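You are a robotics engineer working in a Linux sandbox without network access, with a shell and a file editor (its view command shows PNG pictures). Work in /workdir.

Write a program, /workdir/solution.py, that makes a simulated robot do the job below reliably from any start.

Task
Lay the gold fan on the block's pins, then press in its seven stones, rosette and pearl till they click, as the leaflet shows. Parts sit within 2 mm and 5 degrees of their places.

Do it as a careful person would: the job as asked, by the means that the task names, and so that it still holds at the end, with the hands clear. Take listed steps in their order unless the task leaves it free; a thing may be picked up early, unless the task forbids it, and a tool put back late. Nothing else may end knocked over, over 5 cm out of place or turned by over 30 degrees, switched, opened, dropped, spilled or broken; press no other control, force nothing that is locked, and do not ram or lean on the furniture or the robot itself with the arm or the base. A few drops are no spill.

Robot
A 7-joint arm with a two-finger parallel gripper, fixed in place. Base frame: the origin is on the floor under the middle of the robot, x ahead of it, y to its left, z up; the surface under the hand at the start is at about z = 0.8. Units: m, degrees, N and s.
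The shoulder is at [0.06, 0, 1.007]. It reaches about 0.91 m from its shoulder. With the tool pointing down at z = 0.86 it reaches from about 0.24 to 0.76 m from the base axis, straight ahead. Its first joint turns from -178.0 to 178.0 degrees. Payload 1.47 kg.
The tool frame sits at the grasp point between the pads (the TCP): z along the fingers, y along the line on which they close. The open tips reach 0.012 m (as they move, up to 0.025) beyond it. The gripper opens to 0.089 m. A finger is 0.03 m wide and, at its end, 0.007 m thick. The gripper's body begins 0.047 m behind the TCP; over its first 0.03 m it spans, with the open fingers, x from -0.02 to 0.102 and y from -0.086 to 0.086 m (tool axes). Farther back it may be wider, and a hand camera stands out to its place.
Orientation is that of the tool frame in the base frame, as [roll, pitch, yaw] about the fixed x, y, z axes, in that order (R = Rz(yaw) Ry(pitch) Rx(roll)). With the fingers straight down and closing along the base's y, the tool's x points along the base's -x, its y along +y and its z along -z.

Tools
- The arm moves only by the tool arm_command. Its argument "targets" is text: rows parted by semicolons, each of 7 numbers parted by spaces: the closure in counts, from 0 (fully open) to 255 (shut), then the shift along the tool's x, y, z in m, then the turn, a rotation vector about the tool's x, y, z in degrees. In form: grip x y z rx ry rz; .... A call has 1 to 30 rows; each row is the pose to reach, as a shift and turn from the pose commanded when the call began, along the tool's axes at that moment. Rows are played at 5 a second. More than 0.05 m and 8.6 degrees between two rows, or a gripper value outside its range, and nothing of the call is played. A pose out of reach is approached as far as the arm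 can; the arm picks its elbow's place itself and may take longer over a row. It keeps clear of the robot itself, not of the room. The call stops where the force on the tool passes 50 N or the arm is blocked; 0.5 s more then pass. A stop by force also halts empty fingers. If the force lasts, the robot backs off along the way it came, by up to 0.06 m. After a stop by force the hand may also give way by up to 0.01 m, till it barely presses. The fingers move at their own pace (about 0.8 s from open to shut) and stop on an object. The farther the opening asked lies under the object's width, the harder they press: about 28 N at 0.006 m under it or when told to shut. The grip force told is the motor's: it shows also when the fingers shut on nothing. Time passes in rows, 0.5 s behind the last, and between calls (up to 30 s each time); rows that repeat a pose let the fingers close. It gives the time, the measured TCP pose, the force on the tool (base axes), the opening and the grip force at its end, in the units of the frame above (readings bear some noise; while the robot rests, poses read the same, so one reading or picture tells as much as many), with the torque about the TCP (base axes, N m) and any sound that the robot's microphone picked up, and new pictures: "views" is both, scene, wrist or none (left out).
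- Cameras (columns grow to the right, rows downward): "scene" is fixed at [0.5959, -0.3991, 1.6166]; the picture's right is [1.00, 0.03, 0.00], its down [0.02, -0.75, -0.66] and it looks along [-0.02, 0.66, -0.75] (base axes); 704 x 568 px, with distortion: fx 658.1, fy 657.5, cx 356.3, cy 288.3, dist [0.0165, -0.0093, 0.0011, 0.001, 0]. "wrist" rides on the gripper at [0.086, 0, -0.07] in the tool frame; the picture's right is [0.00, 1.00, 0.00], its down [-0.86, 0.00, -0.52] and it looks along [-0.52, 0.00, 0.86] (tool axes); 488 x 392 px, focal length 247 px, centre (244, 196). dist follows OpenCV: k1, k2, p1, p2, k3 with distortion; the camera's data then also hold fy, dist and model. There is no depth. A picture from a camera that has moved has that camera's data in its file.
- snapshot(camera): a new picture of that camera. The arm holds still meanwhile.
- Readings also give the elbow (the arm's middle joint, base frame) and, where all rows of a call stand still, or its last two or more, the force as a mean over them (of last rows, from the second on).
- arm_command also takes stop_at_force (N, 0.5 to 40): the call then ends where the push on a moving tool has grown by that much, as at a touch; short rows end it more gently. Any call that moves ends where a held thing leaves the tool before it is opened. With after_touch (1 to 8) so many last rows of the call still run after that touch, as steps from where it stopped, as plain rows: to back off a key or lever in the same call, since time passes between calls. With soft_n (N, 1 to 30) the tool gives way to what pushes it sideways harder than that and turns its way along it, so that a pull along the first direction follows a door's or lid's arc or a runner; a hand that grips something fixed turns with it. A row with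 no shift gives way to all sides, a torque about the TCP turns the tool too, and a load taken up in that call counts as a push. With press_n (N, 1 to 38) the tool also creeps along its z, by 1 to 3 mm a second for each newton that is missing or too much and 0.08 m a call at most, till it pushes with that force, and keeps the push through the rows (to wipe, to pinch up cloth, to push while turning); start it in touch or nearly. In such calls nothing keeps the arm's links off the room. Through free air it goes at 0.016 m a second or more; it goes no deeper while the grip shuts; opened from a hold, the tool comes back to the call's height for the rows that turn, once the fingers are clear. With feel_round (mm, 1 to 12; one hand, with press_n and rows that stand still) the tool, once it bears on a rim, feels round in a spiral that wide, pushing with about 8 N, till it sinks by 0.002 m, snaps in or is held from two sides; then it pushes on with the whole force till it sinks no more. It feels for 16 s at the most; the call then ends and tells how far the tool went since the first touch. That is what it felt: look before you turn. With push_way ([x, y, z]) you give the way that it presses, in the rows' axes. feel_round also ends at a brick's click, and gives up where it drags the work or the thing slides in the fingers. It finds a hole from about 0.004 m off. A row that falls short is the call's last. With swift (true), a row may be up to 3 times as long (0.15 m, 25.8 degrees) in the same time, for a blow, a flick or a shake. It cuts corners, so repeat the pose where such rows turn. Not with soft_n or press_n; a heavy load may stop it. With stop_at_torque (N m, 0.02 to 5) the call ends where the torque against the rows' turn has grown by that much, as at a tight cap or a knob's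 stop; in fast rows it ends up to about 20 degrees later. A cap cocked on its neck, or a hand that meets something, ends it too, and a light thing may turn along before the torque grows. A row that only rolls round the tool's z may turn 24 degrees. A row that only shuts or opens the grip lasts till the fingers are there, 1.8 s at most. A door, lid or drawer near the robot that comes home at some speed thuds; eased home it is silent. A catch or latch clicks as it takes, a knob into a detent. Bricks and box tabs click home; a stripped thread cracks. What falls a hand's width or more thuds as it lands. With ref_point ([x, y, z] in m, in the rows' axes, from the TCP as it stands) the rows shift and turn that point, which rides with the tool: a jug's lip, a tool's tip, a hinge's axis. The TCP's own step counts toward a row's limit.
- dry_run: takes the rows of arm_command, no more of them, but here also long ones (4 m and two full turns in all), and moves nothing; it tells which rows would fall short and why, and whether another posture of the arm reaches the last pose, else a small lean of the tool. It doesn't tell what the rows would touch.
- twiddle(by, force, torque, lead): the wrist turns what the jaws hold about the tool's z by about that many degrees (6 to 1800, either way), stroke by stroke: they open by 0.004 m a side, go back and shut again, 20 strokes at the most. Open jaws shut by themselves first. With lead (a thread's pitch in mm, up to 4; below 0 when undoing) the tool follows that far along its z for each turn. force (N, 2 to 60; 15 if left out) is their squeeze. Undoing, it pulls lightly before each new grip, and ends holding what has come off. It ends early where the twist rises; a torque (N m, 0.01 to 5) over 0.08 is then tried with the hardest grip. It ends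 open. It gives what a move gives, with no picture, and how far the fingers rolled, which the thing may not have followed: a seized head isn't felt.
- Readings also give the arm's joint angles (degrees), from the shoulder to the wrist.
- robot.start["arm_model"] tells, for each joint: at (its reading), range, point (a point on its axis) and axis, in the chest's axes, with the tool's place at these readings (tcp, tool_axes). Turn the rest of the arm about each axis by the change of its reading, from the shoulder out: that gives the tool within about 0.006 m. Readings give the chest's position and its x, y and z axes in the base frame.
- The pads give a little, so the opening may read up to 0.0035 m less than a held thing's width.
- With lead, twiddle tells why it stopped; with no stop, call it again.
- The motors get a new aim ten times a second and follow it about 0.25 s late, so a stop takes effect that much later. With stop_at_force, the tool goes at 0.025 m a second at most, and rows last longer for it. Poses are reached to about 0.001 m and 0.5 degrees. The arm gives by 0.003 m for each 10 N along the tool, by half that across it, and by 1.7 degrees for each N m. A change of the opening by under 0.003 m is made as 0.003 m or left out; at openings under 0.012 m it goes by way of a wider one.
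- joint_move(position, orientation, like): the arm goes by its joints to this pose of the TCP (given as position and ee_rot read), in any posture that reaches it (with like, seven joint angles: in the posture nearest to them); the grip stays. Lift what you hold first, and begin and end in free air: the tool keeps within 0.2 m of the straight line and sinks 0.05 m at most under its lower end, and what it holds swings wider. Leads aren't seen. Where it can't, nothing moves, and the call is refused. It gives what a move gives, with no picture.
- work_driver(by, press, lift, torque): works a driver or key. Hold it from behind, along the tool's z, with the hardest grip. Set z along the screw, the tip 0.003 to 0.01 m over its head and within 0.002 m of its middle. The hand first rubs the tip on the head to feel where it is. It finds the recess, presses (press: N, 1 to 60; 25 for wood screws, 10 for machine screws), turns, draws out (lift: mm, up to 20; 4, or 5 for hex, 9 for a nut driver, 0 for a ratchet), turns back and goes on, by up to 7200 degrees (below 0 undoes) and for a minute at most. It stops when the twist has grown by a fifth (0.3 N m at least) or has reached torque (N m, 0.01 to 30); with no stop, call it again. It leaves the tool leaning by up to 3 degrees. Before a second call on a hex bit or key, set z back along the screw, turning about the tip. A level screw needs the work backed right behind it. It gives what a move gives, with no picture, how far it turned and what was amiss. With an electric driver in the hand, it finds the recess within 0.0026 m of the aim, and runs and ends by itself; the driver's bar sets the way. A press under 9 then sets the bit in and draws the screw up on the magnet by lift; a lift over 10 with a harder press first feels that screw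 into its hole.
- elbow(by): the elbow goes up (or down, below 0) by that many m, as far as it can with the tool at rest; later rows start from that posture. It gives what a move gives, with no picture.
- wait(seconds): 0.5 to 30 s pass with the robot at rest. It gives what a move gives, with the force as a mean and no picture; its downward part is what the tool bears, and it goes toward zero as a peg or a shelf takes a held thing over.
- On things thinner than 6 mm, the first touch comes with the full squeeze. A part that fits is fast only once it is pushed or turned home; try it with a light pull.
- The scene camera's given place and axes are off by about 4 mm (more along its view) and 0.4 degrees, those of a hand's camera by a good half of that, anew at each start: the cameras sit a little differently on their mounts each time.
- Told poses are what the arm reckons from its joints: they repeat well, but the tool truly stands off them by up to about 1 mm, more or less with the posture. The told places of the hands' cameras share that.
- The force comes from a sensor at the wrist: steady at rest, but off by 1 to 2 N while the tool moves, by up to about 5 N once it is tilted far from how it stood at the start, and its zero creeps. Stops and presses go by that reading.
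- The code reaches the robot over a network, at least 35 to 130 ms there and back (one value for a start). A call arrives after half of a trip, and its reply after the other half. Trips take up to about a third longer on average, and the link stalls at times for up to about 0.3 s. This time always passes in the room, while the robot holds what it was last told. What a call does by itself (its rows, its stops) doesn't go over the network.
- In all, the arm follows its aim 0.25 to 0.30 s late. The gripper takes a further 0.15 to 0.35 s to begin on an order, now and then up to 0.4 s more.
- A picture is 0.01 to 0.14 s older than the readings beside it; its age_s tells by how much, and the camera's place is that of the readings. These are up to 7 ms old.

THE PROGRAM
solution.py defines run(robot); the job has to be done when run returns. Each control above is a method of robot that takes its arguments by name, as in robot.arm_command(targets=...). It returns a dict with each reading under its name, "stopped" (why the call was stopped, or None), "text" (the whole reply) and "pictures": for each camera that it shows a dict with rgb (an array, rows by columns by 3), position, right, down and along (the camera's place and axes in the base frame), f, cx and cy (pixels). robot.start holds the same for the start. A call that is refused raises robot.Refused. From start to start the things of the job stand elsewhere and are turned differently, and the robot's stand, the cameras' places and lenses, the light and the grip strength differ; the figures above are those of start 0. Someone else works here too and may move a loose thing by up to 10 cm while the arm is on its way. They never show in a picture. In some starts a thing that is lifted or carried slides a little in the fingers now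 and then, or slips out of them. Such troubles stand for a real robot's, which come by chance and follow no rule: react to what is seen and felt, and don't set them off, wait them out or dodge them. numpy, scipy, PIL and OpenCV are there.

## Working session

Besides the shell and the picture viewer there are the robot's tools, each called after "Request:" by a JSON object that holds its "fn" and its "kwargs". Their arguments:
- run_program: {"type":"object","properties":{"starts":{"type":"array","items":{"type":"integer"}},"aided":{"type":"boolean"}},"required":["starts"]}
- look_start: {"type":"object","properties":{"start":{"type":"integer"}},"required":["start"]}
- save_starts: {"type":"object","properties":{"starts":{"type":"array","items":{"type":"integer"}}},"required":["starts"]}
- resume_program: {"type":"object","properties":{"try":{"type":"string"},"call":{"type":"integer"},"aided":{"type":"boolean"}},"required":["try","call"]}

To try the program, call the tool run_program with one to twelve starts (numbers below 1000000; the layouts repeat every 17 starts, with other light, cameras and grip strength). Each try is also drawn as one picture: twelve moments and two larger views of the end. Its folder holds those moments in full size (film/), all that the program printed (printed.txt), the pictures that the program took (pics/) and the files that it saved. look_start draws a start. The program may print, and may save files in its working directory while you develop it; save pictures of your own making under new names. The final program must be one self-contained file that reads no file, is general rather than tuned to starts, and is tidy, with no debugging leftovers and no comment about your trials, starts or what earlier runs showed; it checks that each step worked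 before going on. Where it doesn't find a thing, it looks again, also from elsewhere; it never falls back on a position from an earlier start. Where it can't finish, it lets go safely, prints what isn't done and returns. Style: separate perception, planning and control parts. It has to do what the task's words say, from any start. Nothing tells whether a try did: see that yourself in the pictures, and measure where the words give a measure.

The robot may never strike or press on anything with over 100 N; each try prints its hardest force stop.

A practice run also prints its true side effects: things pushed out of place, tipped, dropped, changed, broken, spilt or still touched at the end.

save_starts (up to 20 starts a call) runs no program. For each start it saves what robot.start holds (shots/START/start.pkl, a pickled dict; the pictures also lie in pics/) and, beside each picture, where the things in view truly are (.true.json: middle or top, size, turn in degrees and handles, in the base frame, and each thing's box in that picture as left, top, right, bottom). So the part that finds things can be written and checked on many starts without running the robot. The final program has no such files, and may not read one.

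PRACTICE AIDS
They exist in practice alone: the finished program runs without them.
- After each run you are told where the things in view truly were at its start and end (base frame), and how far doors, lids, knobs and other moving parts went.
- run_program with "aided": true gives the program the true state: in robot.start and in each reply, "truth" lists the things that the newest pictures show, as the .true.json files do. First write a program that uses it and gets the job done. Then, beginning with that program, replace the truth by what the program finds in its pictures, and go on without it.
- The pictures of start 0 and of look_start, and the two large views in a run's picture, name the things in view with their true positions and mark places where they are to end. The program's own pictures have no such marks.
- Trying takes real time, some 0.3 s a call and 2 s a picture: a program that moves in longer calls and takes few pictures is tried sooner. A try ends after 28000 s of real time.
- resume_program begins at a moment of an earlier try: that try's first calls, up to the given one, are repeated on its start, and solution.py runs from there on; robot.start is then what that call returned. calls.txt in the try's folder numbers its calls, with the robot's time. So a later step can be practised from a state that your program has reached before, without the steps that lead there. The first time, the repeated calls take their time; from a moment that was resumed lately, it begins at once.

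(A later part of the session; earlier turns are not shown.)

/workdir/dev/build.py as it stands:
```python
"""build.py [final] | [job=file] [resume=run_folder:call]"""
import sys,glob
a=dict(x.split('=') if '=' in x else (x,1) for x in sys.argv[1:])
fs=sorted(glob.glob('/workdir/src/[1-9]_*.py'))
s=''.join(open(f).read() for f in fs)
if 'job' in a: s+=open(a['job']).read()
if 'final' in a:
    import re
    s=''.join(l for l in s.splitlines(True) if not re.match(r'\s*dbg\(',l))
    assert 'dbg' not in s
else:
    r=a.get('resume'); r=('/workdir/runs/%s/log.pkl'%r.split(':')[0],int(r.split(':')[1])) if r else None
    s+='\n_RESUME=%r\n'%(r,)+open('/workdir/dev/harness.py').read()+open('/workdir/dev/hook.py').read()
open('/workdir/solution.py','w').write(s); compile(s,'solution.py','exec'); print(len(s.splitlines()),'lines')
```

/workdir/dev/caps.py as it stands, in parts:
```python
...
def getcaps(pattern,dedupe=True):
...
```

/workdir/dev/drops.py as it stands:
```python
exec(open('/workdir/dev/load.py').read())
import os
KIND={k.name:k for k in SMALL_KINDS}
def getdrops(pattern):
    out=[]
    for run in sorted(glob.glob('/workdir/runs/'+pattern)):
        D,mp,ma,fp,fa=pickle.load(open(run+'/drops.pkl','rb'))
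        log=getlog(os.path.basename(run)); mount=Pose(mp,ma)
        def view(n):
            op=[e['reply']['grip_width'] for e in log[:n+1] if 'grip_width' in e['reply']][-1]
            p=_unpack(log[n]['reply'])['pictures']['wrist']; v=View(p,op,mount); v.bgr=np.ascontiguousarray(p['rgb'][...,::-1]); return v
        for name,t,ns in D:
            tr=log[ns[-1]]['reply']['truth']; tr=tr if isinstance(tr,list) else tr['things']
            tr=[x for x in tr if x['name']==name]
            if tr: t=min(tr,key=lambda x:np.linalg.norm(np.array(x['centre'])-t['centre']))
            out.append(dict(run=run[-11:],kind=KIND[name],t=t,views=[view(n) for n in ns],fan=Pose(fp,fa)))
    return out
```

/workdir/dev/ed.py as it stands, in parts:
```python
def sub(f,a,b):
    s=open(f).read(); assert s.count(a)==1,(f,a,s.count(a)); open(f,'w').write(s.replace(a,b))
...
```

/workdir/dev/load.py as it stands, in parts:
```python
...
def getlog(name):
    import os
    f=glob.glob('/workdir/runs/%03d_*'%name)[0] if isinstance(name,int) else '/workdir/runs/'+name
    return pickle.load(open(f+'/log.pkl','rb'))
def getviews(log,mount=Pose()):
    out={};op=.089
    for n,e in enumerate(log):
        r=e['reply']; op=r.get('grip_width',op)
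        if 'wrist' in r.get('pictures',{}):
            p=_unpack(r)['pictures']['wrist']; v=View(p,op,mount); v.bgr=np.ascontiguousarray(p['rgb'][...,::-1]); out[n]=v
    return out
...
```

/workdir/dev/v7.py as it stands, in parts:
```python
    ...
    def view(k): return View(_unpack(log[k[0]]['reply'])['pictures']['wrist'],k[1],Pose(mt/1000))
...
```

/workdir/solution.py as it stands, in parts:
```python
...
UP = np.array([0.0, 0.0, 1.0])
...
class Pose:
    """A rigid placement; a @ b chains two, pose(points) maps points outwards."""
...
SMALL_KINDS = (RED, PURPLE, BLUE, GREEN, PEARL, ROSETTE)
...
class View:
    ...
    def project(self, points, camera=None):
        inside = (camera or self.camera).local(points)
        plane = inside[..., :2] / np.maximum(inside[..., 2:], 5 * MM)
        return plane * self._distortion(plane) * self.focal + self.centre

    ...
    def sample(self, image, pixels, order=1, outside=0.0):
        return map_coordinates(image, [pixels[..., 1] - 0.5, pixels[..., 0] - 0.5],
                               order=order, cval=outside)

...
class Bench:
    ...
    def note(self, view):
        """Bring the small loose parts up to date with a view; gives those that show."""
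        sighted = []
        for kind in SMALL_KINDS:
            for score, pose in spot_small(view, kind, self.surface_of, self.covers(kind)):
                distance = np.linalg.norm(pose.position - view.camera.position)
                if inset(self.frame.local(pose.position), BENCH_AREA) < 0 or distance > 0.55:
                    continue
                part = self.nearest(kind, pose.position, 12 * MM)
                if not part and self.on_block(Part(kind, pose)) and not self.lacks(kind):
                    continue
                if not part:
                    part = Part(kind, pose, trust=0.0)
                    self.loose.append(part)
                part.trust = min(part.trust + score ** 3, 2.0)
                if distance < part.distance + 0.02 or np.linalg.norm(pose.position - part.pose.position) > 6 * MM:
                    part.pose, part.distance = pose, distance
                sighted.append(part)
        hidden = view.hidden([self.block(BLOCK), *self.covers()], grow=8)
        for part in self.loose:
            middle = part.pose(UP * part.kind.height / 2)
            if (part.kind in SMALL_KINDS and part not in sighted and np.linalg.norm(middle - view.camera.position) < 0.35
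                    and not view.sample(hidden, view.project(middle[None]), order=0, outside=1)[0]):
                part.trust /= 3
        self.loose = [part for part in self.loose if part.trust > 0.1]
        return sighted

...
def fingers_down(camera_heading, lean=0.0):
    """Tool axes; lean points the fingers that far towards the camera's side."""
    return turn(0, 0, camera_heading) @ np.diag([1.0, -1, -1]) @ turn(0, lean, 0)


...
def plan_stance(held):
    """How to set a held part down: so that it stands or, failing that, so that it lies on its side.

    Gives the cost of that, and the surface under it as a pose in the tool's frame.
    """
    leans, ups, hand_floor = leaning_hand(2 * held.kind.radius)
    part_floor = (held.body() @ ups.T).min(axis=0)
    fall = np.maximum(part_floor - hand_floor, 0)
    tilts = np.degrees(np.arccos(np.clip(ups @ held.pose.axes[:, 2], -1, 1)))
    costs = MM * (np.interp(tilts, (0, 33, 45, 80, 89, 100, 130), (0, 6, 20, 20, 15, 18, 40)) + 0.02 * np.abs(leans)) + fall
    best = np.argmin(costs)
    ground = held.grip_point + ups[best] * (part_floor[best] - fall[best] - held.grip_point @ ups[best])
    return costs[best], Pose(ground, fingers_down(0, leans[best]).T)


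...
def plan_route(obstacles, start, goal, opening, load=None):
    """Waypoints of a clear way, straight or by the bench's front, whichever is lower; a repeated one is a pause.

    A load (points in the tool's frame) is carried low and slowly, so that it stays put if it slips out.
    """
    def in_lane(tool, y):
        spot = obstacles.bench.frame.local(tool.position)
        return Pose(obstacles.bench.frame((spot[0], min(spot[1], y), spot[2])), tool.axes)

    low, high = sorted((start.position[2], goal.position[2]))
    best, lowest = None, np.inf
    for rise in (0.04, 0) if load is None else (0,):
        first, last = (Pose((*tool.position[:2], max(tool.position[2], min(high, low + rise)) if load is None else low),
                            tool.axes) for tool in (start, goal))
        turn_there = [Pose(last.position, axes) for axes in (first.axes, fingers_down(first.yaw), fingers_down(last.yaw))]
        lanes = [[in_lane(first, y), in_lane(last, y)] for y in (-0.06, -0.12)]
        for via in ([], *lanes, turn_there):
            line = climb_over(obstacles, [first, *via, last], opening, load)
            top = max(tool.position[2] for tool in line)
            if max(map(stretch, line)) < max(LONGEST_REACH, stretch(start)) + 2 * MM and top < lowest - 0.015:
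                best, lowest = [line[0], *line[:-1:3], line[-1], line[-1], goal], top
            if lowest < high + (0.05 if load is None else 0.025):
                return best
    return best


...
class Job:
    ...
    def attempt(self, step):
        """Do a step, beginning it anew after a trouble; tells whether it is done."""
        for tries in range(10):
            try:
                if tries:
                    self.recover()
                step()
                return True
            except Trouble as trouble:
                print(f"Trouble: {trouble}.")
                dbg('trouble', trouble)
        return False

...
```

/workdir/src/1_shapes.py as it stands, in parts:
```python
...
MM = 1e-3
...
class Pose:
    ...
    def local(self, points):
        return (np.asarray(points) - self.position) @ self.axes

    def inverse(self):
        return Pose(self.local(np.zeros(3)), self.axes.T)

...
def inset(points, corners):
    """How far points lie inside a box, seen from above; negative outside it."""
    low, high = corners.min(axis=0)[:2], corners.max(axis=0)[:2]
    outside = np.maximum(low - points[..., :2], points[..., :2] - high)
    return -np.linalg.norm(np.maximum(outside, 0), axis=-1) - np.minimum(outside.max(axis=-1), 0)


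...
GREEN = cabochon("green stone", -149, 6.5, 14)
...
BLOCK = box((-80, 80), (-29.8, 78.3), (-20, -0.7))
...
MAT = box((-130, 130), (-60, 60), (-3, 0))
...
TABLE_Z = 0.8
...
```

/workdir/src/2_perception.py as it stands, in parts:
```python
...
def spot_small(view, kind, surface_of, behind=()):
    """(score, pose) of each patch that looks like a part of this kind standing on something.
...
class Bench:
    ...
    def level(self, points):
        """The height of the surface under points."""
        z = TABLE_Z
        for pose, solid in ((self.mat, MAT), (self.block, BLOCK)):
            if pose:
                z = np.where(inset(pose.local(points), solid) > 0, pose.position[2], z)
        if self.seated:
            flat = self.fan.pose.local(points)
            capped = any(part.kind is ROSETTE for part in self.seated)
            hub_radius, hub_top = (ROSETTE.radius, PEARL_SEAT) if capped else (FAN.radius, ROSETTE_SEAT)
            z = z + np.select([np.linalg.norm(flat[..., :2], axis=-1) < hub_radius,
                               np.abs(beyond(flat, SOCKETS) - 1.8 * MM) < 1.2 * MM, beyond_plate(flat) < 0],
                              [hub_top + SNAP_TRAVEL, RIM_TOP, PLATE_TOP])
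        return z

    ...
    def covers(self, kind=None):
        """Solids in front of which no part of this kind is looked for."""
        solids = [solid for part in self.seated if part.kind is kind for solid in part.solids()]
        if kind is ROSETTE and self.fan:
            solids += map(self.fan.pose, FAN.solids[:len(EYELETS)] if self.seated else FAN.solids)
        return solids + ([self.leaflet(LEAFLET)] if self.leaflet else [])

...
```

```bash
cd /workdir && cat dev/v3.py; python3 dev/v3.py '030_*'; cat runs/030_start54/dbg.txt | cut -c1-200 | head -150
```

```text
import glob,pickle,sys,numpy as np,os
for run in sorted(glob.glob('/workdir/runs/'+sys.argv[1])):
    if not os.path.exists(run+'/log.pkl'): continue
    log=pickle.load(open(run+'/log.pkl','rb')); last={}; out=[]
    for n,e in enumerate(log):
        T=e['reply'].get('truth') or []
        for t in T:
            if t['name'].split()[-1] in ('stone','setting','pearl','rosette'): continue
            key=(tuple(np.round(t['centre'],3)),t.get('turn',t.get('yaw')))
            if t['name'] in last and np.linalg.norm(np.subtract(last[t['name']][0][0],key[0]))>.003: out.append((t['name'],last[t['name']],(key,n)))
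            last[t['name']]=(key,n)
    print(run[-11:],list(last) if 'leaflet' not in last else '',out)
030_start45  []
030_start48  []
030_start50  []
030_start54  []
[7] leaflet fit 0.97 427
[13] mount [-0.27 -2.82 -0.08] 0.41 [0.99, 0.86, 0.99] [371.33 497.87 800.   100.61   0.02]
[13] leaflet fit 0.85 367
[15] block [525.8  512.4  820.   135.33   0.  ] 0.84 416
[15] leaflet [305.68  18.65 -20.  ] mat [252.16 -78.73 -17.  ] [('fan', 1.0), ('pur', 1.5), ('pur', 1.8), ('blu', 1.5), ('gre', 1.4), ('gre', 0.9), ('pea', 1.9), ('ros', 0.6), ('red', 1.6), ('blu', 0.
[19] fan 1 [371.34 497.68 800.   100.64   0.1 ] 0.95 239 level 800.0
[21] fan 2 [371.11 497.88 800.   100.59   0.38] 0.92 444 level 800.0
[21] grasp [371.05 497.89 830.6  100.59 180.  ] 28.0 True [ 0.   0.  22.3]
[30] held [-0.14 -0.   31.08] -> [ 0.38 -0.27 30.  ] 0.61 0.92 192
[32] fan high 0.8
[35] fan off [-0.37  0.4   1.13 -0.07  0.38] 0.98 206
[38] red stone 1 [669.71 220.5  803.     0.     0.  ] 0.81 69 level 803.0
[40] red stone 2 [669.5  220.37 803.     0.     0.  ] 0.74 114 level 803.0
[40] grasp [669.5  220.37 833.08   0.   180.  ] 31.0 True [ 0.    0.   22.28]
[49] DROP red stone [497.88 485.39 853.39] [-0.87  9.66 33.39]
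[49] trouble test drop of red stone
[56] red stone 1 [471.91 463.98 820.     0.     0.  ] 0.68 58 level 820.0
[58] red stone 2 [472.21 464.03 820.     0.     0.  ] 0.75 120 level 820.0
[58] grasp [468.49 460.68 847.08  42.   180.  ] 31.0 False [ 5.   -0.   19.28]
[63] spot [413.89 440.92 827.1   54.   180.  ] 2.75 0.06 0.32
[66] joints [56.1, 27.6, -5.3, 104.0, 3.3, 48.5, -4.6]
[71] red stone 1 [415.96 445.54 800.     0.     0.  ] 0.81 68 level 800.0
[73] red stone 2 [416.04 445.48 800.     0.     0.  ] 0.83 129 level 800.0
[73] grasp [416.04 445.48 830.08  54.   180.  ] 31.0 True [ 0.    0.   22.28]
[81] held [-0.21  0.   29.56] -> [-0.86 -0.16 29.23] 0.02 0.72 29
[81] fan [-0.38 -0.35  0.14] -0.16 0.68 79
[83] high 0.57 [0.1, -0.4, 0.3]
[84] pressed [ 0.04 -1.08  0.57] 1 [0.4, -0.7, 0.6] stopped in row 14: the force o
[89] purple stone 1 [515.19 368.1  800.     0.     0.  ] 0.82 62 level 800.0
[91] purple stone 2 [515.28 368.17 800.     0.     0.  ] 0.76 109 level 800.0
[91] grasp [514.76 363.2  830.1   84.   180.  ] 29.0 True [ 5.  -0.  22.3]
[99] DROP purple stone [534.24 491.96 853.95] [20.37 39.9  33.95]
[99] trouble test drop of purple stone
[106] purple stone 1 [520.04 476.64 824.     0.     0.  ] 0.92 71 level 824.0
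[108] purple stone 2 [520.1  476.81 824.     0.     0.  ] 0.79 114 level 824.0
[108] grasp [525.45 470.87 851.1  132.   180.  ] 29.0 False [ 8.   0.  19.3]
[113] spot [412.18 438.59 828.05  53.9  180.  ] 2.66 0.03 0.16
[116] joints [53.2, 26.8, -2.3, 104.8, 1.5, 48.4, -4.0]
[121] purple stone 1 [416.43 445.   800.     0.     0.  ] 0.88 66 level 800.0
[123] purple stone 2 [416.47 445.01 800.     0.     0.  ] 0.77 108 level 800.0
[123] grasp [413.53 440.97 830.1   54.   180.  ] 29.0 True [ 5.   0.  22.3]
[131] held [ 4.02  0.   29.86] -> [ 3.78 -0.14 29.66] 0.1 0.72 26
[131] fan [-0.62 -0.84  0.06] -0.39 0.94 158
[133] high 0.55 [-0.2, -0.2, 0.8]
[134] pressed [ 0.09 -0.24  0.55] 1 [1.8, -1.0, 0.8] stopped in row 15: the force o
[139] purple stone 1 [577.23 269.24 803.     0.     0.  ] 0.76 58 level 803.0
[141] purple stone 2 [577.3  269.17 803.     0.     0.  ] 0.65 92 level 803.0
[141] grasp [581.63 271.67 833.1   30.   180.  ] 29.0 True [-5.  -0.  22.3]
[149] DROP purple stone [522.4  336.38 835.9 ] [121.32 -79.07  15.9 ]
[149] trouble test drop of purple stone
[156] purple stone 1 [536.2  316.72 803.     0.     0.  ] 0.74 56 level 803.0
[158] purple stone 2 [536.23 316.71 803.     0.     0.  ] 0.71 101 level 803.0
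[158] grasp [528.62 314.24 833.1   18.   180.  ] 29.0 True [ 8.   0.  22.3]
[167] held [ 7.57 -0.   30.02] -> [ 7.56 -0.05 29.85] 0.03 0.62 23
[167] fan [ 0.26 -0.7   0.23] 0.56 0.9 177
[169] high 0.18 [-0.2, -0.6, 0.5]
[170] pressed [ 0.22 -0.21 -0.01] 1 [-0.1, -0.8, 1.1] stopped in row 15: the force o
[175] blue stone 1 [484.96 393.91 800.     0.     0.  ] 0.84 57 level 800.0
[177] blue stone 2 [485.09 394.02 800.     0.     0.  ] 0.81 103 level 800.0
[177] grasp [481.38 390.68 830.1   42.   180.  ] 27.0 True [ 5.  -0.  22.3]
[185] held [ 4.33  0.   29.65] -> [ 3.85 -0.11 29.34] 0.33 0.81 25
[185] fan [-0.16 -0.31  0.13] 0.09 0.81 141
[187] high 0.46 [-0.1, -0.5, 0.5]
[188] pressed [-0.32 -0.89  0.39] 1 [-0.2, -1.4, 1.1] stopped in row 14: the force o
[193] blue stone 1 [779.65 104.62 800.     0.     0.  ] 0.79 52 level 800.0
[195] blue stone 2 [779.84 104.63 800.     0.     0.  ] 0.84 103 level 800.0
[195] grasp [783.01 104.96 831.27   6.   168.  ] 27.0 True [-8.   0.  22.3]
[205] held [-9.36  0.   29.44] -> [-9.36 -0.1  29.47] 0.05 0.45 14
[205] fan [-0.6  -1.15  0.03] -0.16 0.96 67
[207] high 0.33 [-0.1, -0.5, 0.5]
[208] pressed [ 0.46 -0.12  0.15] 1 [0.3, 0.2, 0.4] stopped in row 14: the force o
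[213] green stone 1 [404.39 398.48 800.     0.     0.  ] 0.76 44 level 800.0
[215] green stone 2 [404.38 398.32 800.     0.     0.  ] 0.78 86 level 800.0
[215] grasp [401.03 394.61 830.08  48.   180.  ] 25.0 True [ 5.    0.   22.28]
[223] held [ 5.12 -0.   30.78] -> [ 4.94 -0.07 30.73] 0.17 0.64 16
[223] fan [-0.23 -0.46  0.22] -0.21 0.89 208
[225] high 0.25 [-0.2, -0.6, 0.3]
[226] pressed [-0.59 -0.96 -0.4 ] 1 [0.7, -0.7, 0.1] stopped in row 14: the force o
[231] green stone 1 [429.82 364.31 800.     0.     0.  ] 0.88 51 level 800.0
[233] green stone 2 [429.87 364.16 800.     0.     0.  ] 0.78 87 level 800.0
[233] grasp [426.15 360.82 830.08  42.   180.  ] 25.0 True [ 5.   -0.   22.28]
[241] DROP green stone [464.93 513.33 848.27] [-43.95   6.37  28.27]
[241] trouble test drop of green stone
[248] green stone 1 [460.46 495.51 820.     0.     0.  ] 0.83 49 level 820.0
[250] green stone 2 [460.43 495.45 820.35   0.     0.  ] 0.69 76 level 820.0
[250] grasp [460.43 495.45 851.43 126.   180.  ] 25.0 False [ 0.    0.   23.28]
[255] spot [416.23 444.15 831.78  53.9  180.  ] 2.63 0.02 0.12
[258] joints [35.3, 29.2, 18.3, 102.2, -11.5, 50.6, 5.0]
[263] green stone 1 [416.87 445.75 800.     0.     0.  ] 0.79 46 level 800.0
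[265] green stone 2 [416.93 445.66 800.     0.     0.  ] 0.77 85 level 800.0
[265] grasp [413.99 441.62 830.08  54.   180.  ] 25.0 True [ 5.    0.   22.28]
[273] held [ 4.5  -0.   30.67] -> [ 4.35 -0.07 30.55] 0.16 0.72 18
[273] fan [ 0.04 -0.59  0.21] -0.18 0.82 157
[275] high 0.49 [-0.3, -0.8, 0.3]
[276] pressed [-0.39 -0.46  0.19] 1 [-0.6, -0.9, 0.6] stopped in row 14: the force o
[281] rosette 1 [561.66 322.41 803.     5.78   0.  ] 1.0 82 level 803.0
[283] rosette 2 [561.64 322.36 803.     4.47   0.  ] 1.0 142 level 803.0
[283] grasp [561.64 322.36 829.72   4.47 180.  ] 44.0 True [ 0.    0.   21.72]
[292] held [-0.39 -0.   26.63] -> [-0.39 -0.34 27.12] 0.14 0.86 59
[292] fan [-0.11 -0.53  0.2 ] 0.08 0.71 95
[294] high -0.22 [-0.3, -0.9, 0.4]
[300] push 24 0.69 -0.21 1 [-0.5, -1.2, 1.9]
[304] pearl 1 [542.33 194.15 800.     0.     0.  ] 0.6 38 level 800.0
[306] pearl 2 [542.48 193.93 800.     0.     0.  ] 0.65 77 level 800.0
[306] grasp [542.48 193.93 828.99  30.   180.  ] 26.0 True [ 0.    0.   22.29]
[315] held [ 0.52  0.   29.16] -> [ 0.16 -0.01 29.02] 0.18 0.46 13
[315] fan [ 0.26 -0.12  0.1 ] 0.18 0.85 88
[317] high 0.58 [-0.5, -0.7, 0.3]
[318] pressed [ 0.14 -0.55  0.28] 1 [-0.7, -1.3, 0.5] stopped in row 13: the force o
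```

```bash
cd /workdir && python3 - <<'E'
import pickle,numpy as np
for run in ('030_start54','030_start48','030_start45'):
    log=pickle.load(open('runs/%s/log.pkl'%run,'rb')); prev=None
    for n,e in enumerate(log):
        for t in e['reply'].get('truth') or []:
            if t['name']=='leaflet':
                k=(tuple(t['centre']),t.get('turn',t.get('yaw')),t.get('tilt'))
                if k!=prev: print(run,n,k)
                prev=k
E
grep -h -o "leaflet middle[^;]*" -r runs/*/printed.txt | head -3; ls runs/030_start54; ls shots | head -30
```

```text
030_start54 4 ((0.787, 0.339, 0.933), -46.0, 0)
030_start48 0 ((0.724, 0.193, 0.933), -45.0, 0)
030_start45 0 ((0.724, 0.335, 0.933), -45.0, 0)
calls.txt
caps.pkl
dbg.txt
film
film.png
log.pkl
pics
printed.txt
solution.py
0
1
10
11
12
13
14
15
16
2
3
4
5
6
7
8
9
```

```bash
cd /workdir && for i in $(seq 0 16); do python3 - $i <<'E'
import json,glob,sys
i=sys.argv[1]
out={}
for f in glob.glob(f'/workdir/shots/{i}/**/*.true.json',recursive=True):
    T=json.load(open(f)); T=T if isinstance(T,list) else T.get('things')
    for t in T:
        if t['name'] in('leaflet',): out[t['name']]=(t.get('centre') or t.get('middle'),t.get('turn'))
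print(i,out)
E
done; head -8 runs/030_start54/calls.txt | cut -c1-220; ls runs | grep -E "start(3|20|37|54)$"
```

```text
0 {}
1 {}
2 {}
3 {}
4 {}
5 {}
6 {}
7 {'leaflet': ([0.724, 0.193, 0.933], None)}
8 {'leaflet': ([0.724, 0.264, 0.933], None)}
9 {'leaflet': ([0.724, 0.264, 0.933], None)}
10 {'leaflet': ([0.759, 0.3, 0.933], None)}
11 {}
12 {'leaflet': ([0.718, 0.198, 0.933], None)}
13 {}
14 {}
15 {}
16 {}
1 1.7 s joint_move
2 3.9 s arm_command
3 4.1 s snapshot
4 6.0 s arm_command
5 6.2 s snapshot
6 8.1 s arm_command
7 8.2 s snapshot
8 15.4 s arm_command
018_start20
024_start37
025_start54
026_start54
028_start54
029_start54
030_start54
```

View /workdir/runs/030_start54/film.png

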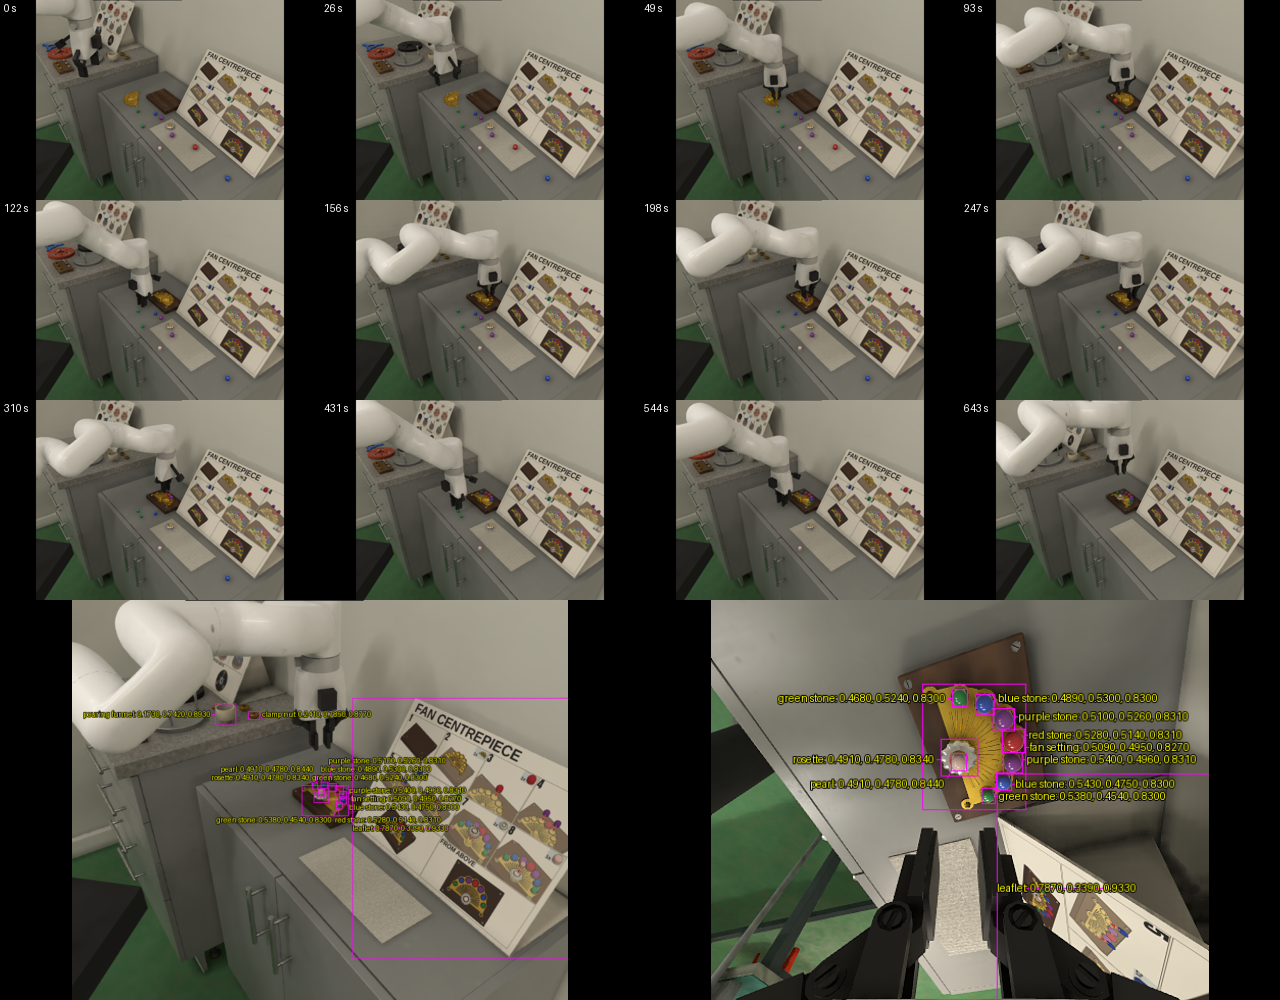

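```bash
cd /workdir && grep -n -A32 "DROP green" runs/030_start50/dbg.txt | cut -c1-200; cat dev/show.py | head -30
```

```text
78:[235] DROP green stone [384.56 372.39 853.62] [48.7   0.49 33.62]
79-[235] trouble test drop of green stone
80-[242] green stone 1 [479.71 181.2  803.     0.     0.  ] 0.83 49 level 803.0
81-[244] green stone 2 [479.54 181.11 803.     0.     0.  ] 0.77 86 level 803.0
82-[244] grasp [474.97 179.07 833.08  24.   180.  ] 25.0 True [ 5.    0.   22.28]
83-[253] held [ 5.64  0.   30.15] -> [ 5.31  0.09 30.02] 0.37 0.74 17
84-[253] fan [-0.54  0.25  0.14] -0.18 0.95 212
85-[255] high 0.2 [0.1, -0.9, 0.5]
86-[256] pressed [ 0.87 -0.5  -1.19] 1 [0.1, -0.7, -0.8] stopped in row 9: the force on
87-[261] green stone 1 [365.1  348.81 809.33 -28.51 112.  ] 0.57 39 level 800.0
88-[261] trouble the green stone cannot be gripped where it lies
89-[268] green stone 1 [364.09 346.22 809.33 -55.27 111.98] 0.58 38 level 800.0
90-[268] trouble the green stone cannot be gripped where it lies
91-[275] green stone 1 [365.15 351.9  809.3    7.84 111.83] 0.55 37 level 820.0
92-[277] green stone 2 [355.88 355.63 806.5  -57.34  90.  ] 0.6 21 level 800.0
93-[277] trouble the green stone cannot be gripped where it lies
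94-[284] green stone 1 [361.43 354.38 820.     0.     0.  ] 0.88 52 level 820.0
95-[286] green stone 2 [361.48 354.33 820.     0.     0.  ] 0.9 102 level 820.0
96-[286] grasp [357.44 351.39 847.08  36.   180.  ] 25.0 False [ 5.   -0.   19.28]
97-[291] spot [327.55 313.28 827.47  48.2  180.  ] -1.3 0.02 0.1
98-[294] joints [-52.7, -12.6, 102.7, 138.9, 18.9, 40.1, -12.2]
99-[299] green stone 1 [330.18 317.21 800.     0.     0.  ] 0.9 52 level 800.0
100-[301] green stone 2 [330.22 317.12 800.     0.     0.  ] 0.8 90 level 800.0
101-[301] grasp [326.87 313.41 830.08  48.   180.  ] 25.0 True [ 5.    0.   22.28]
102-[309] held [ 5.05 -0.   29.88] -> [ 4.9  -0.07 29.9 ] 0.06 0.96 25
103-[309] fan [ 0.15 -0.6   0.2 ] -0.3 0.93 175
104-[311] high 0.31 [0.1, -0.5, 0.7]
105-[312] pressed [ 0.37 -0.13 -1.45] 1 [-0.1, -0.3, -1.1] stopped in row 11: the force o
106-[317] rosette 1 [426.84 201.26 803.     1.35   0.  ] 1.0 82 level 803.0
107-[319] rosette 2 [426.83 201.28 803.     1.51   0.  ] 1.0 144 level 803.0
108-[319] grasp [426.83 201.28 829.72  31.51 180.  ] 44.0 True [ 0.    0.   21.72]
109-[328] held [ 0.07 -0.   26.12] -> [-0.22 -0.05 26.17] 0.13 0.83 59
110-[328] fan [ 0.1  -0.66  0.07] -0.25 0.85 108
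import pickle,sys
log=pickle.load(open('/workdir/runs/%s/log.pkl'%sys.argv[1],'rb'))
for a in sys.argv[3:]:
  lo,hi=map(int,a.split('-'))
  for n in range(lo,hi+1):
    e=log[n]; r=e['reply']; T=[(t['centre'],t['tilt']) for t in r.get('truth') or [] if t['name'].startswith(sys.argv[2])]
    print(n,e['name'][:4],len(e['kw'].get('targets','').split(';')),r.get('time'),r.get('position'),r.get('grip_width'),r.get('gripper_force'),r.get('wrist_force'),r.get('heard') or '',(r.get('stopped') or '')[:45],T)
  print()
```

```bash
cd /workdir && cat dev/replay.py dev/load.py dev/ed.py dev/t10.py dev/harness.py dev/hook.py | cut -c1-220
```

```text
"""replay.py run_folder [job.py] : offline replay of a recorded run through the current code"""
import sys,glob
sys.path.insert(0,'/workdir/dev')
src=''.join(open(f).read() for f in sorted(glob.glob('/workdir/src/[1-9]_*.py')))
if len(sys.argv)>2: src+=open(sys.argv[2]).read()
src+='\n_RESUME=(%r,10**9)\n'%(glob.glob('/workdir/runs/%s*'%sys.argv[1])[0]+'/log.pkl')+open('/workdir/dev/harness.py').read()
open('/tmp/replayed.py','w').write(src)
exec(compile(src,'/tmp/replayed.py','exec'))
try: run(None)
except SystemExit as e: print(e)
import glob,pickle,json,sys,numpy as np,cv2
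sys.path.insert(0,'/workdir/dev')
from mont import mont
np.set_printoptions(suppress=True,linewidth=200,precision=2)
exec(''.join(open(f).read() for f in sorted(glob.glob('/workdir/src/[1-9]_*.py'))))
_RESUME=None
exec(open('/workdir/dev/harness.py').read())
def getlog(name):
    import os
    f=glob.glob('/workdir/runs/%03d_*'%name)[0] if isinstance(name,int) else '/workdir/runs/'+name
    return pickle.load(open(f+'/log.pkl','rb'))
def getviews(log,mount=Pose()):
    out={};op=.089
    for n,e in enumerate(log):
        r=e['reply']; op=r.get('grip_width',op)
        if 'wrist' in r.get('pictures',{}):
            p=_unpack(r)['pictures']['wrist']; v=View(p,op,mount); v.bgr=np.ascontiguousarray(p['rgb'][...,::-1]); out[n]=v
    return out
def P(p): return np.r_[p.position*1000, p.yaw, p.tilt]
def crop(v,pt,half=40,scale=4,over=()):
    c=v.project(np.array(pt)); M=np.array([[scale,0,half*scale-c[0]*scale+ (scale-1)/2],[0,scale,half*scale-c[1]*scale+(scale-1)/2]])
    im=cv2.warpAffine(v.bgr,M,(2*half*scale,2*half*scale),flags=cv2.INTER_CUBIC)
    for px,col in over:
        for q in px:
            x,y=(q-c)*scale+half*scale-.5
            if 0<=x<im.shape[1]-1 and 0<=y<im.shape[0]-1: im[int(round(y)),int(round(x))]=col
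    return im
def sub(f,a,b):
    s=open(f).read(); assert s.count(a)==1,(f,a,s.count(a)); open(f,'w').write(s.replace(a,b))
def between(f,a,b,new):
    s=open(f).read(); i=s.index(a); j=s.index(b,i); open(f,'w').write(s[:i]+new+s[j:])
S,Pe,Pl,A,J=['/workdir/src/%s.py'%n for n in ('1_shapes','2_perception','3_planning','4_arm','5_job')]
exec(open('/workdir/dev/caps.py').read())
D=[d for d in (olddrops() if 'old' in sys.argv else [])+getcaps(sys.argv[1])]
n=0;E=[]
for d in D:
    k,t,vs,b=d['kind'],d['t'],d['views'],d['bench']
    b.loose=[]
    if k is FAN: p=b.note_fan(vs[0]); seen=[p] if p else []
    else: seen=[p for p in b.note(vs[0]) if p.kind is k and np.linalg.norm((p.pose.position-t['centre'])[:2])<.012]
    s='%s %s %-12s tilt %3d z %.0f'%(d['run'],d['ns'],k.name,t['tilt'],t['centre'][2]*1000)
    if not seen: print(s,'NOT SPOTTED'); continue
    p=seen[0]
    for v in (vs[:1],vs):
        f=measure(v,p,b); p.pose=f.pose
        c=f.pose((0,.0245,.007)) if k is FAN else f.pose(UP*k.height/2)
        s+=' | tilt %3.0f err %s sh %s'%(f.pose.tilt,((c-t['centre'])*1000).round(1),np.round(f.shares,2))
    bad=abs(f.pose.tilt-t['tilt'])>10 or np.linalg.norm(c-t['centre'])>.003
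    n+=1
    if bad or t['tilt']>0 or t['centre'][2]>.815: print(s,b.stands_level(p),'BAD'*bool(bad),flush=True)
print(n)


# ---- development harness (not part of the final program) ----
import pickle as _pk, time as _time, traceback as _tb
class _Rec:
    def __init__(s, robot, old=None, upto=0):
        s._r = robot; s.log = []; s.old = old; s.upto = upto
        s.start = _unpack(old[0]['reply']) if old else robot.start
        s.Refused = robot.Refused if robot is not None else KeyError
        s.log.append(dict(name='start', kw={}, reply=_pack(s.start)))
    def __getattr__(s, name):
        def call(**kw):
            n = len(s.log)
            if s.old and n <= s.upto:
                if n >= len(s.old): raise SystemExit('log ended')
                e = s.old[n]
                if e['name'] != name: raise SystemExit('replay diverged at %d: %s vs %s' % (n, name, e['name']))
                s.log.append(e)
                if e.get('refused'): raise s.Refused(e['refused'])
                return _unpack(e['reply'])
            try: r = getattr(s._r, name)(**kw)
            except s.Refused as x:
                s.log.append(dict(name=name, kw=kw, refused=str(x), reply={})); raise
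            s.log.append(dict(name=name, kw=kw, reply=_pack(r)))
            return r
        return call
def _pack(r):
    r = dict(r)
    r['pictures'] = {k: dict(p, rgb=cv2.imencode('.png', np.asarray(p['rgb']))[1]) for k, p in (r.get('pictures') or {}).items()}
    return r
def _unpack(r):
    r = dict(r)
    r['pictures'] = {k: dict(p, rgb=cv2.imdecode(p['rgb'], 1)) for k, p in r['pictures'].items()}
    return r
def P(p): return np.r_[p.position*1000, p.yaw, p.tilt]
def Q(p): return np.r_[p.position*1000, Rotation.from_matrix(p.axes).as_euler('xyz',degrees=True)]
_run = run
_REC = None; _DBG = []; _LOUD = False
def dbg(*a):
    _DBG.append(' '.join(map(str,('[%d]' % (len(_REC.log) - 1 if _REC else -1), *[np.round(x, 2) if isinstance(x, (float, np.ndarray, np.floating)) else x for x in a]))))
    if _LOUD: print(_DBG[-1])
def run(robot):
    global _REC, _LOUD
    _LOUD = robot is None
    np.set_printoptions(suppress=True, linewidth=200, precision=2)
    old = _pk.load(open(_RESUME[0], 'rb')) if _RESUME else None
    _REC = _Rec(robot, old, _RESUME[1] if _RESUME else 0)
    try: _run(_REC)
    except Exception: _tb.print_exc(file=__import__('sys').stdout)
    finally:
        if robot is not None: _pk.dump(_REC.log, open('log.pkl', 'wb')); _pk.dump(_CAPS[1:], open('caps.pkl', 'wb')); open('dbg.txt','w').write('\n'.join(_DBG)+'\n')

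_CAPS = []
def _hook():
    global measure
    look, init, meas = Arm.look, Job.__init__, measure
    def my_look(self):
        v = look(self); v.n = len(_REC.log) - 1; return v
    def my_init(self, robot):
        init(self, robot); _CAPS.append(self)
    def raw(p): return p and (p.position.copy(), p.axes.copy())
    def my_measure(views, part, *a, **k):
        job = _CAPS[0]; b = job.bench; guess = raw(part.pose)
        fit = meas(views, part, *a, **k)
        _CAPS.append(dict(ns=[v.n for v in views], kind=part.kind.name, guess=guess, res=raw(fit.pose), mount=raw(job.arm.mount_error),
                          block=raw(b.block), mat=raw(b.mat), seated=[(p.kind.name, raw(p.pose)) for p in b.seated]))
        return fit
    Arm.look, Job.__init__, measure = my_look, my_init, my_measure
_hook()
```

```bash
cd /workdir && export OMP_NUM_THREADS=1 && (time python3 dev/t10.py '030_*') 2>&1 | cut -c1-210
```

```text
030_start45 [75, 77] purple stone tilt 165 z 831 | tilt 112 err [ 1.  -3.4  1.2] sh [0.63] | tilt 112 err [ 1.  -3.3  1.3] sh [0.63 0.52] False BAD
030_start45 [91, 93] purple stone tilt 180 z 808 | tilt 112 err [-0.8 -2.2  0.2] sh [0.61] | tilt 180 err [ 0.2 -0.6 -0.4] sh [0.87 0.68] False 
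030_start45 [107, 109] purple stone tilt 112 z 808 | tilt 112 err [ 0.4 -0.7  0.2] sh [0.76] | tilt 112 err [ 0.3 -0.7  0.2] sh [0.88 0.88] False 
030_start45 [122, 124] purple stone tilt  90 z 808 | tilt 112 err [-0.5  0.   0.2] sh [0.9] | tilt  90 err [-0.3 -0.   0.5] sh [0.93 0.91] False 
030_start45 [195, 197] blue stone   tilt  90 z 831 | tilt 112 err [-0.3  0.4  0.5] sh [0.95] | tilt  90 err [-0.4  0.1  0.5] sh [0.84 0.66] False 
030_start45 [195, 199] blue stone   tilt  90 z 831 | tilt 112 err [-0.3  0.4  0.5] sh [0.95] | tilt  90 err [-0.4  0.2  0.5] sh [0.81 0.98] False 
030_start45 [213, 215] blue stone   tilt  90 z 807 | tilt  90 err [-0.1 -0.1  0.5] sh [0.96] | tilt  90 err [-0.2 -0.2  0.5] sh [0.91 0.81] False 
030_start45 [283, 285] green stone  tilt   0 z 831 | tilt   0 err [-0.  -0.8  0. ] sh [0.85] | tilt   0 err [-0.1 -0.8  0.2] sh [0.76 0.58] True 
030_start48 [36, 38] fan          tilt   9 z 833 | tilt   9 err [-0.1  0.  -0.1] sh [0.92] | tilt   8 err [ 0.   0.  -0.7] sh [0.8  0.68] False 
030_start48 [127, 129] purple stone tilt   0 z 828 | tilt   0 err [-0.9  0.3 -0.3] sh [0.78] | tilt   0 err [-0.8  0.2 -0.3] sh [0.86 0.77] True 
030_start48 [217, 219] green stone  tilt   0 z 830 | tilt   0 err [0.3 0.6 1. ] sh [0.83] | tilt   0 err [0.3 0.6 1. ] sh [0.83 0.6 ] True 
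030_start48 [270, 272] rosette      tilt   7 z 808 | tilt   0 err [-0.3  0.4 -2. ] sh [1.] | tilt   0 err [-0.3  0.3 -1.1] sh [1.   0.95] False 
030_start48 [324, 326] pearl        tilt  16 z 808 | tilt   0 err [ 0.3  0.5 -1.3] sh [0.47] | tilt   0 err [0.6 0.4 0.4] sh [0.48 0.55] False BAD
030_start50 [36, 38] fan          tilt  23 z 823 | tilt  25 err [-0.2 -0.5  1.5] sh [0.87] | tilt  25 err [-0.2 -0.4  1.4] sh [0.74 0.87] False 
030_start50 [135, 137] blue stone   tilt  16 z 809 | tilt   0 err [-1.7 -0.6 -1.7] sh [0.68] | tilt  22 err [-1.3 -0.2  0.6] sh [0.93 0.89] False 
030_start50 [135, 139] blue stone   tilt  16 z 809 | tilt   0 err [-1.7 -0.6 -1.7] sh [0.68] | tilt  21 err [-1.1 -0.3  0.5] sh [0.95 0.93] False 
030_start50 [173, 175] blue stone   tilt 148 z 811 | tilt 112 err [-2.4 -1.9 -0.5] sh [0.49] | tilt   0 err [-2.4 -2.  -0.7] sh [0.39 0.75] True BAD
030_start50 [192, 194] blue stone   tilt  90 z 808 | tilt 112 err [-0.6 -0.1 -0.5] sh [0.89] | tilt  90 err [-0.5 -0.2 -0.5] sh [0.94 0.93] False 
030_start50 [275, 277] green stone  tilt   0 z 827 | tilt 112 err [ -3.1  -3.8 -20.3] sh [0.55] | tilt  90 err [ -2.4  -4.3 -20.5] sh [0.62] False BAD
030_start50 [284, 286] green stone  tilt   0 z 827 | tilt   0 err [-0.6  0.4  0. ] sh [0.88] | tilt   0 err [-0.5  0.3  0. ] sh [0.92 0.89] False 
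030_start54 [56, 58] red stone    tilt   0 z 828 | tilt   0 err [-0.1  1.   0. ] sh [0.68] | tilt   0 err [0.2 1.  0. ] sh [0.7  0.81] True 
030_start54 [106, 108] purple stone tilt   0 z 831 | tilt   0 err [0.  0.6 0.7] sh [0.92] | tilt   0 err [0.1 0.8 0.7] sh [0.88 0.69] True 
030_start54 [248, 250] green stone  tilt   0 z 827 | tilt   0 err [0.5 0.5 0. ] sh [0.83] | tilt   0 err [0.4 0.5 0.4] sh [0.76 0.61] True 
77

real	1m32.846s
user	1m31.950s
sys	0m0.906s
```

```bash
cd /workdir && export OMP_NUM_THREADS=1 && cat dev/caps.py | cut -c1-200; cat > /tmp/a.py <<'E'
exec(open('/workdir/dev/caps.py').read())
D=getcaps('030_start50')
d=[d for d in D if d['ns'][0]==275][0]; b=d['bench']
log=getlog('030_start50'); V=getviews(log,d['views'][0].told.inverse()@d['views'][0].camera)
print(b.block.local(d['t']['centre'])*1000)
for n in (261,268,275,284):
    v=V[n]
    for s,p in spot_small(v,GREEN,b.surface_of,b.covers(GREEN)): print(n,round(s,2),b.block.local(p.position)*1000)
    for s,p in spot_small(v,GREEN,lambda *a:.82,b.covers(GREEN)): print('   on block',round(s,2),b.block.local(p.position)*1000)
E
python3 /tmp/a.py
```

```text
exec(open('/workdir/dev/drops.py').read())
KIND['fan']=FAN
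def getcaps(pattern,dedupe=True):
    out=[]
    for run in sorted(glob.glob('/workdir/runs/'+pattern)):
        if not os.path.exists(run+'/caps.pkl'): continue
        C=pickle.load(open(run+'/caps.pkl','rb')); log=getlog(os.path.basename(run)); seen=[]
        for c in C:
            if len(c['ns'])<2: continue
            mount=Pose(*c['mount']); k=KIND[c['kind']]
            tr=[x for n in c['ns'] for x in log[n]['reply'].get('truth',[]) if x['name'].startswith(k.name)]
            if not tr: continue
            t=min(tr,key=lambda x:np.linalg.norm(np.array(x['centre'])-c['res'][0]))
            key=(k.name,t['tilt'],np.array(t['centre']))
            if dedupe and sum(s[0]==key[0] and s[1]==key[1] and np.linalg.norm(s[2]-key[2])<.004 for s in seen)>=2: continue
            seen.append(key)
            def view(n):
                op=[e['reply']['grip_width'] for e in log[:n+1] if 'grip_width' in e['reply']][-1]
                p=_unpack(log[n]['reply'])['pictures']['wrist']; v=View(p,op,mount); v.bgr=np.ascontiguousarray(p['rgb'][...,::-1]); return v
            b=Bench(Pose(*c['block'])); b.mat=c['mat'] and Pose(*c['mat']); b.seated=[Part(KIND[a],Pose(*p)) for a,p in c['seated']]
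            out.append(dict(run=run[-11:],ns=c['ns'],kind=k,t=t,views=[view(n) for n in c['ns']],bench=b,guess=Pose(*c['guess']),res=Pose(*c['res'])))
    return out
def olddrops():
    out=[]
    for d in getdrops('020_*'):
        k,t,fan=d['kind'],d['t'],d['fan']
        b=Bench(Pose.flat(fan.position,fan.yaw)); b.seated=[Part(FAN,fan)]
        if .8015<t['foot_top_z'][0]<.81 or (t['tilt']==90 and .802<t['centre'][2]-k.radius<.81): b.mat=Pose((*t['centre'][:2],.803))
        out.append(dict(d,bench=b,ns=[]))
    return out
[ 45.79 -28.47   7.  ]
261 0.96 [ 47.86 -30.     0.  ]
   on block 0.96 [ 47.86 -30.     0.  ]
   on block 0.57 [ -92.45 -218.11    0.  ]
268 0.93 [ 47.91 -29.88   0.  ]
   on block 0.93 [ 47.91 -29.88   0.  ]
   on block 0.55 [ 208.66 -182.81    0.  ]
   on block 0.51 [ -96.33 -218.16    0.  ]
275 0.93 [ 47.71 -30.22   0.  ]
   on block 0.93 [ 47.71 -30.22   0.  ]
   on block 0.55 [ -93.07 -213.08    0.  ]
284 0.94 [ 45.27 -29.06   0.  ]
   on block 0.94 [ 45.27 -29.06   0.  ]
```

```bash
cd /workdir && export OMP_NUM_THREADS=1 && python3 - <<'E'
exec(open('dev/ed.py').read())
sub(Pe,'''        """The height of the surface under points."""
        z = TABLE_Z
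        for pose, solid in ((self.mat, MAT), (self.block, BLOCK)):
            if pose:
                z = np.where(inset(pose.local(points), solid) > 0, pose.position[2], z)''',
'''        """The height of the surface under points; one on the block's very edge counts as on the block."""
        z = TABLE_Z
        for pose, solid, doubt in ((self.mat, MAT, 0), (self.block, BLOCK, 2 * MM)):
            if pose:
                z = np.where(inset(pose.local(points), solid) > -doubt, pose.position[2], z)''')
E
python3 dev/t10.py '030_start50' | cut -c1-200; awk 'length>120 {print FILENAME": "FNR": "length}' src/*.py; grep -n "dbg(" src/*.py | wc -l
```

```text
030_start50 [36, 38] fan          tilt  23 z 823 | tilt  25 err [-0.2 -0.5  1.5] sh [0.87] | tilt  25 err [-0.2 -0.4  1.4] sh [0.74 0.87] False 
030_start50 [135, 137] blue stone   tilt  16 z 809 | tilt   0 err [-1.7 -0.6 -1.7] sh [0.68] | tilt  22 err [-1.3 -0.2  0.6] sh [0.93 0.89] False 
030_start50 [135, 139] blue stone   tilt  16 z 809 | tilt   0 err [-1.7 -0.6 -1.7] sh [0.68] | tilt  21 err [-1.1 -0.3  0.5] sh [0.95 0.93] False 
030_start50 [173, 175] blue stone   tilt 148 z 811 | tilt 112 err [-2.4 -1.9 -0.5] sh [0.49] | tilt   0 err [-2.4 -2.  -0.7] sh [0.39 0.75] True BAD
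030_start50 [192, 194] blue stone   tilt  90 z 808 | tilt 112 err [-0.6 -0.1 -0.5] sh [0.89] | tilt  90 err [-0.5 -0.2 -0.5] sh [0.94 0.93] False 
030_start50 [275, 277] green stone  tilt   0 z 827 | tilt   0 err [ 0.5 -2.2  0. ] sh [0.9] | tilt   0 err [ 0.4 -2.2 -0.2] sh [0.9  0.08] True 
030_start50 [284, 286] green stone  tilt   0 z 827 | tilt   0 err [-0.6  0.4  0. ] sh [0.88] | tilt   0 err [-0.5  0.3  0. ] sh [0.92 0.89] True 
19
src/2_perception.py: 688: 121
src/3_planning.py: 178: 124
src/3_planning.py: 359: 122
src/5_job.py: 68: 225
src/5_job.py: 84: 124
src/5_job.py: 137: 123
src/5_job.py: 176: 139
src/5_job.py: 189: 155
src/5_job.py: 264: 126
src/5_job.py: 297: 131
src/5_job.py: 305: 199
17
```

```bash
cd /workdir && python3 - <<'E'
exec(open('dev/ed.py').read())
sub(Pe,'''            middle = part.pose(UP * part.kind.height / 2)
            if (part.kind in SMALL_KINDS and part not in sighted and np.linalg.norm(middle - view.camera.position) < 0.35
                    and not view.sample(hidden, view.project(middle[None]), order=0, outside=1)[0]):
                part.trust /= 3''','''            middle = part.pose(UP * part.kind.height / 2)
            in_plain_view = (np.linalg.norm(middle - view.camera.position) < 0.35
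                             and not view.sample(hidden, view.project(middle[None]), order=0, outside=1)[0])
            if in_plain_view and part.kind in SMALL_KINDS and part not in sighted:
                part.trust /= 3''')
sub(Pl,'''    costs = MM * (np.interp(tilts, (0, 33, 45, 80, 89, 100, 130), (0, 6, 20, 20, 15, 18, 40)) + 0.02 * np.abs(leans)) + fall
''','''    unsteadiness = np.interp(tilts, (0, 33, 45, 80, 89, 100, 130), (0, 6, 20, 20, 15, 18, 40))
    costs = MM * (unsteadiness + 0.02 * np.abs(leans)) + fall
''')
sub(Pl,'''        turn_there = [Pose(last.position, axes) for axes in (first.axes, fingers_down(first.yaw), fingers_down(last.yaw))]
''','''        turn_there = [Pose(last.position, axes)
                      for axes in (first.axes, fingers_down(first.yaw), fingers_down(last.yaw))]
''')
sub(J,'''            except Trouble as trouble:
''','''            except (Trouble, ValueError, cv2.error) as trouble:   # the last two: a picture has defeated a fit
''')
E
python3 dev/build.py final && python3 - <<'E'
import ast,re,collections,builtins
s=open('/workdir/solution.py').read(); t=ast.parse(s)
print('long',[i+1 for i,l in enumerate(s.splitlines()) if len(l)>120])
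used=collections.Counter()
for n in ast.walk(t):
    if isinstance(n,ast.Name) and isinstance(n.ctx,ast.Load): used[n.id]+=1
    if isinstance(n,ast.Attribute) and isinstance(n.ctx,ast.Load): used[n.attr]+=1
defs=set()
for n in ast.walk(t):
    if isinstance(n,(ast.FunctionDef,ast.ClassDef)): defs.add(n.name)
    if isinstance(n,ast.Name) and isinstance(n.ctx,ast.Store): defs.add(n.id)
    if isinstance(n,ast.Attribute) and isinstance(n.ctx,ast.Store): defs.add(n.attr)
    if isinstance(n,ast.alias): defs.add((n.asname or n.name))
    if isinstance(n,ast.arg): defs.add(n.arg)
    if isinstance(n,ast.ExceptHandler) and n.name: defs.add(n.name)
print('unused',sorted(d for d in defs if not used[d] and not d.startswith('_')))
print('undefined',sorted({n.id for n in ast.walk(t) if isinstance(n,ast.Name)}-defs-set(dir(builtins))))
for f in ast.walk(t):
    if isinstance(f,ast.FunctionDef):
        st={n.id for n in ast.walk(f) if isinstance(n,ast.Name) and isinstance(n.ctx,ast.Store)}|{a.arg for a in f.args.args}
        ld={n.id for n in ast.walk(f) if isinstance(n,ast.Name) and isinstance(n.ctx,ast.Load)}
        u=[x for x in st-ld if x not in('_','self','cls')]
        if u: print(f.name,u)
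E
```

```text
1794 lines
long []
unused []
undefined []
measure_fan ['bench']
```

```bash
cd /workdir && rm -rf dev/src_v5 && cp -r src dev/src_v5 && cp solution.py dev/final_v5.py && md5sum solution.py
```

```text
e0bf041800f3496c668b7ff272abcec0  solution.py
```

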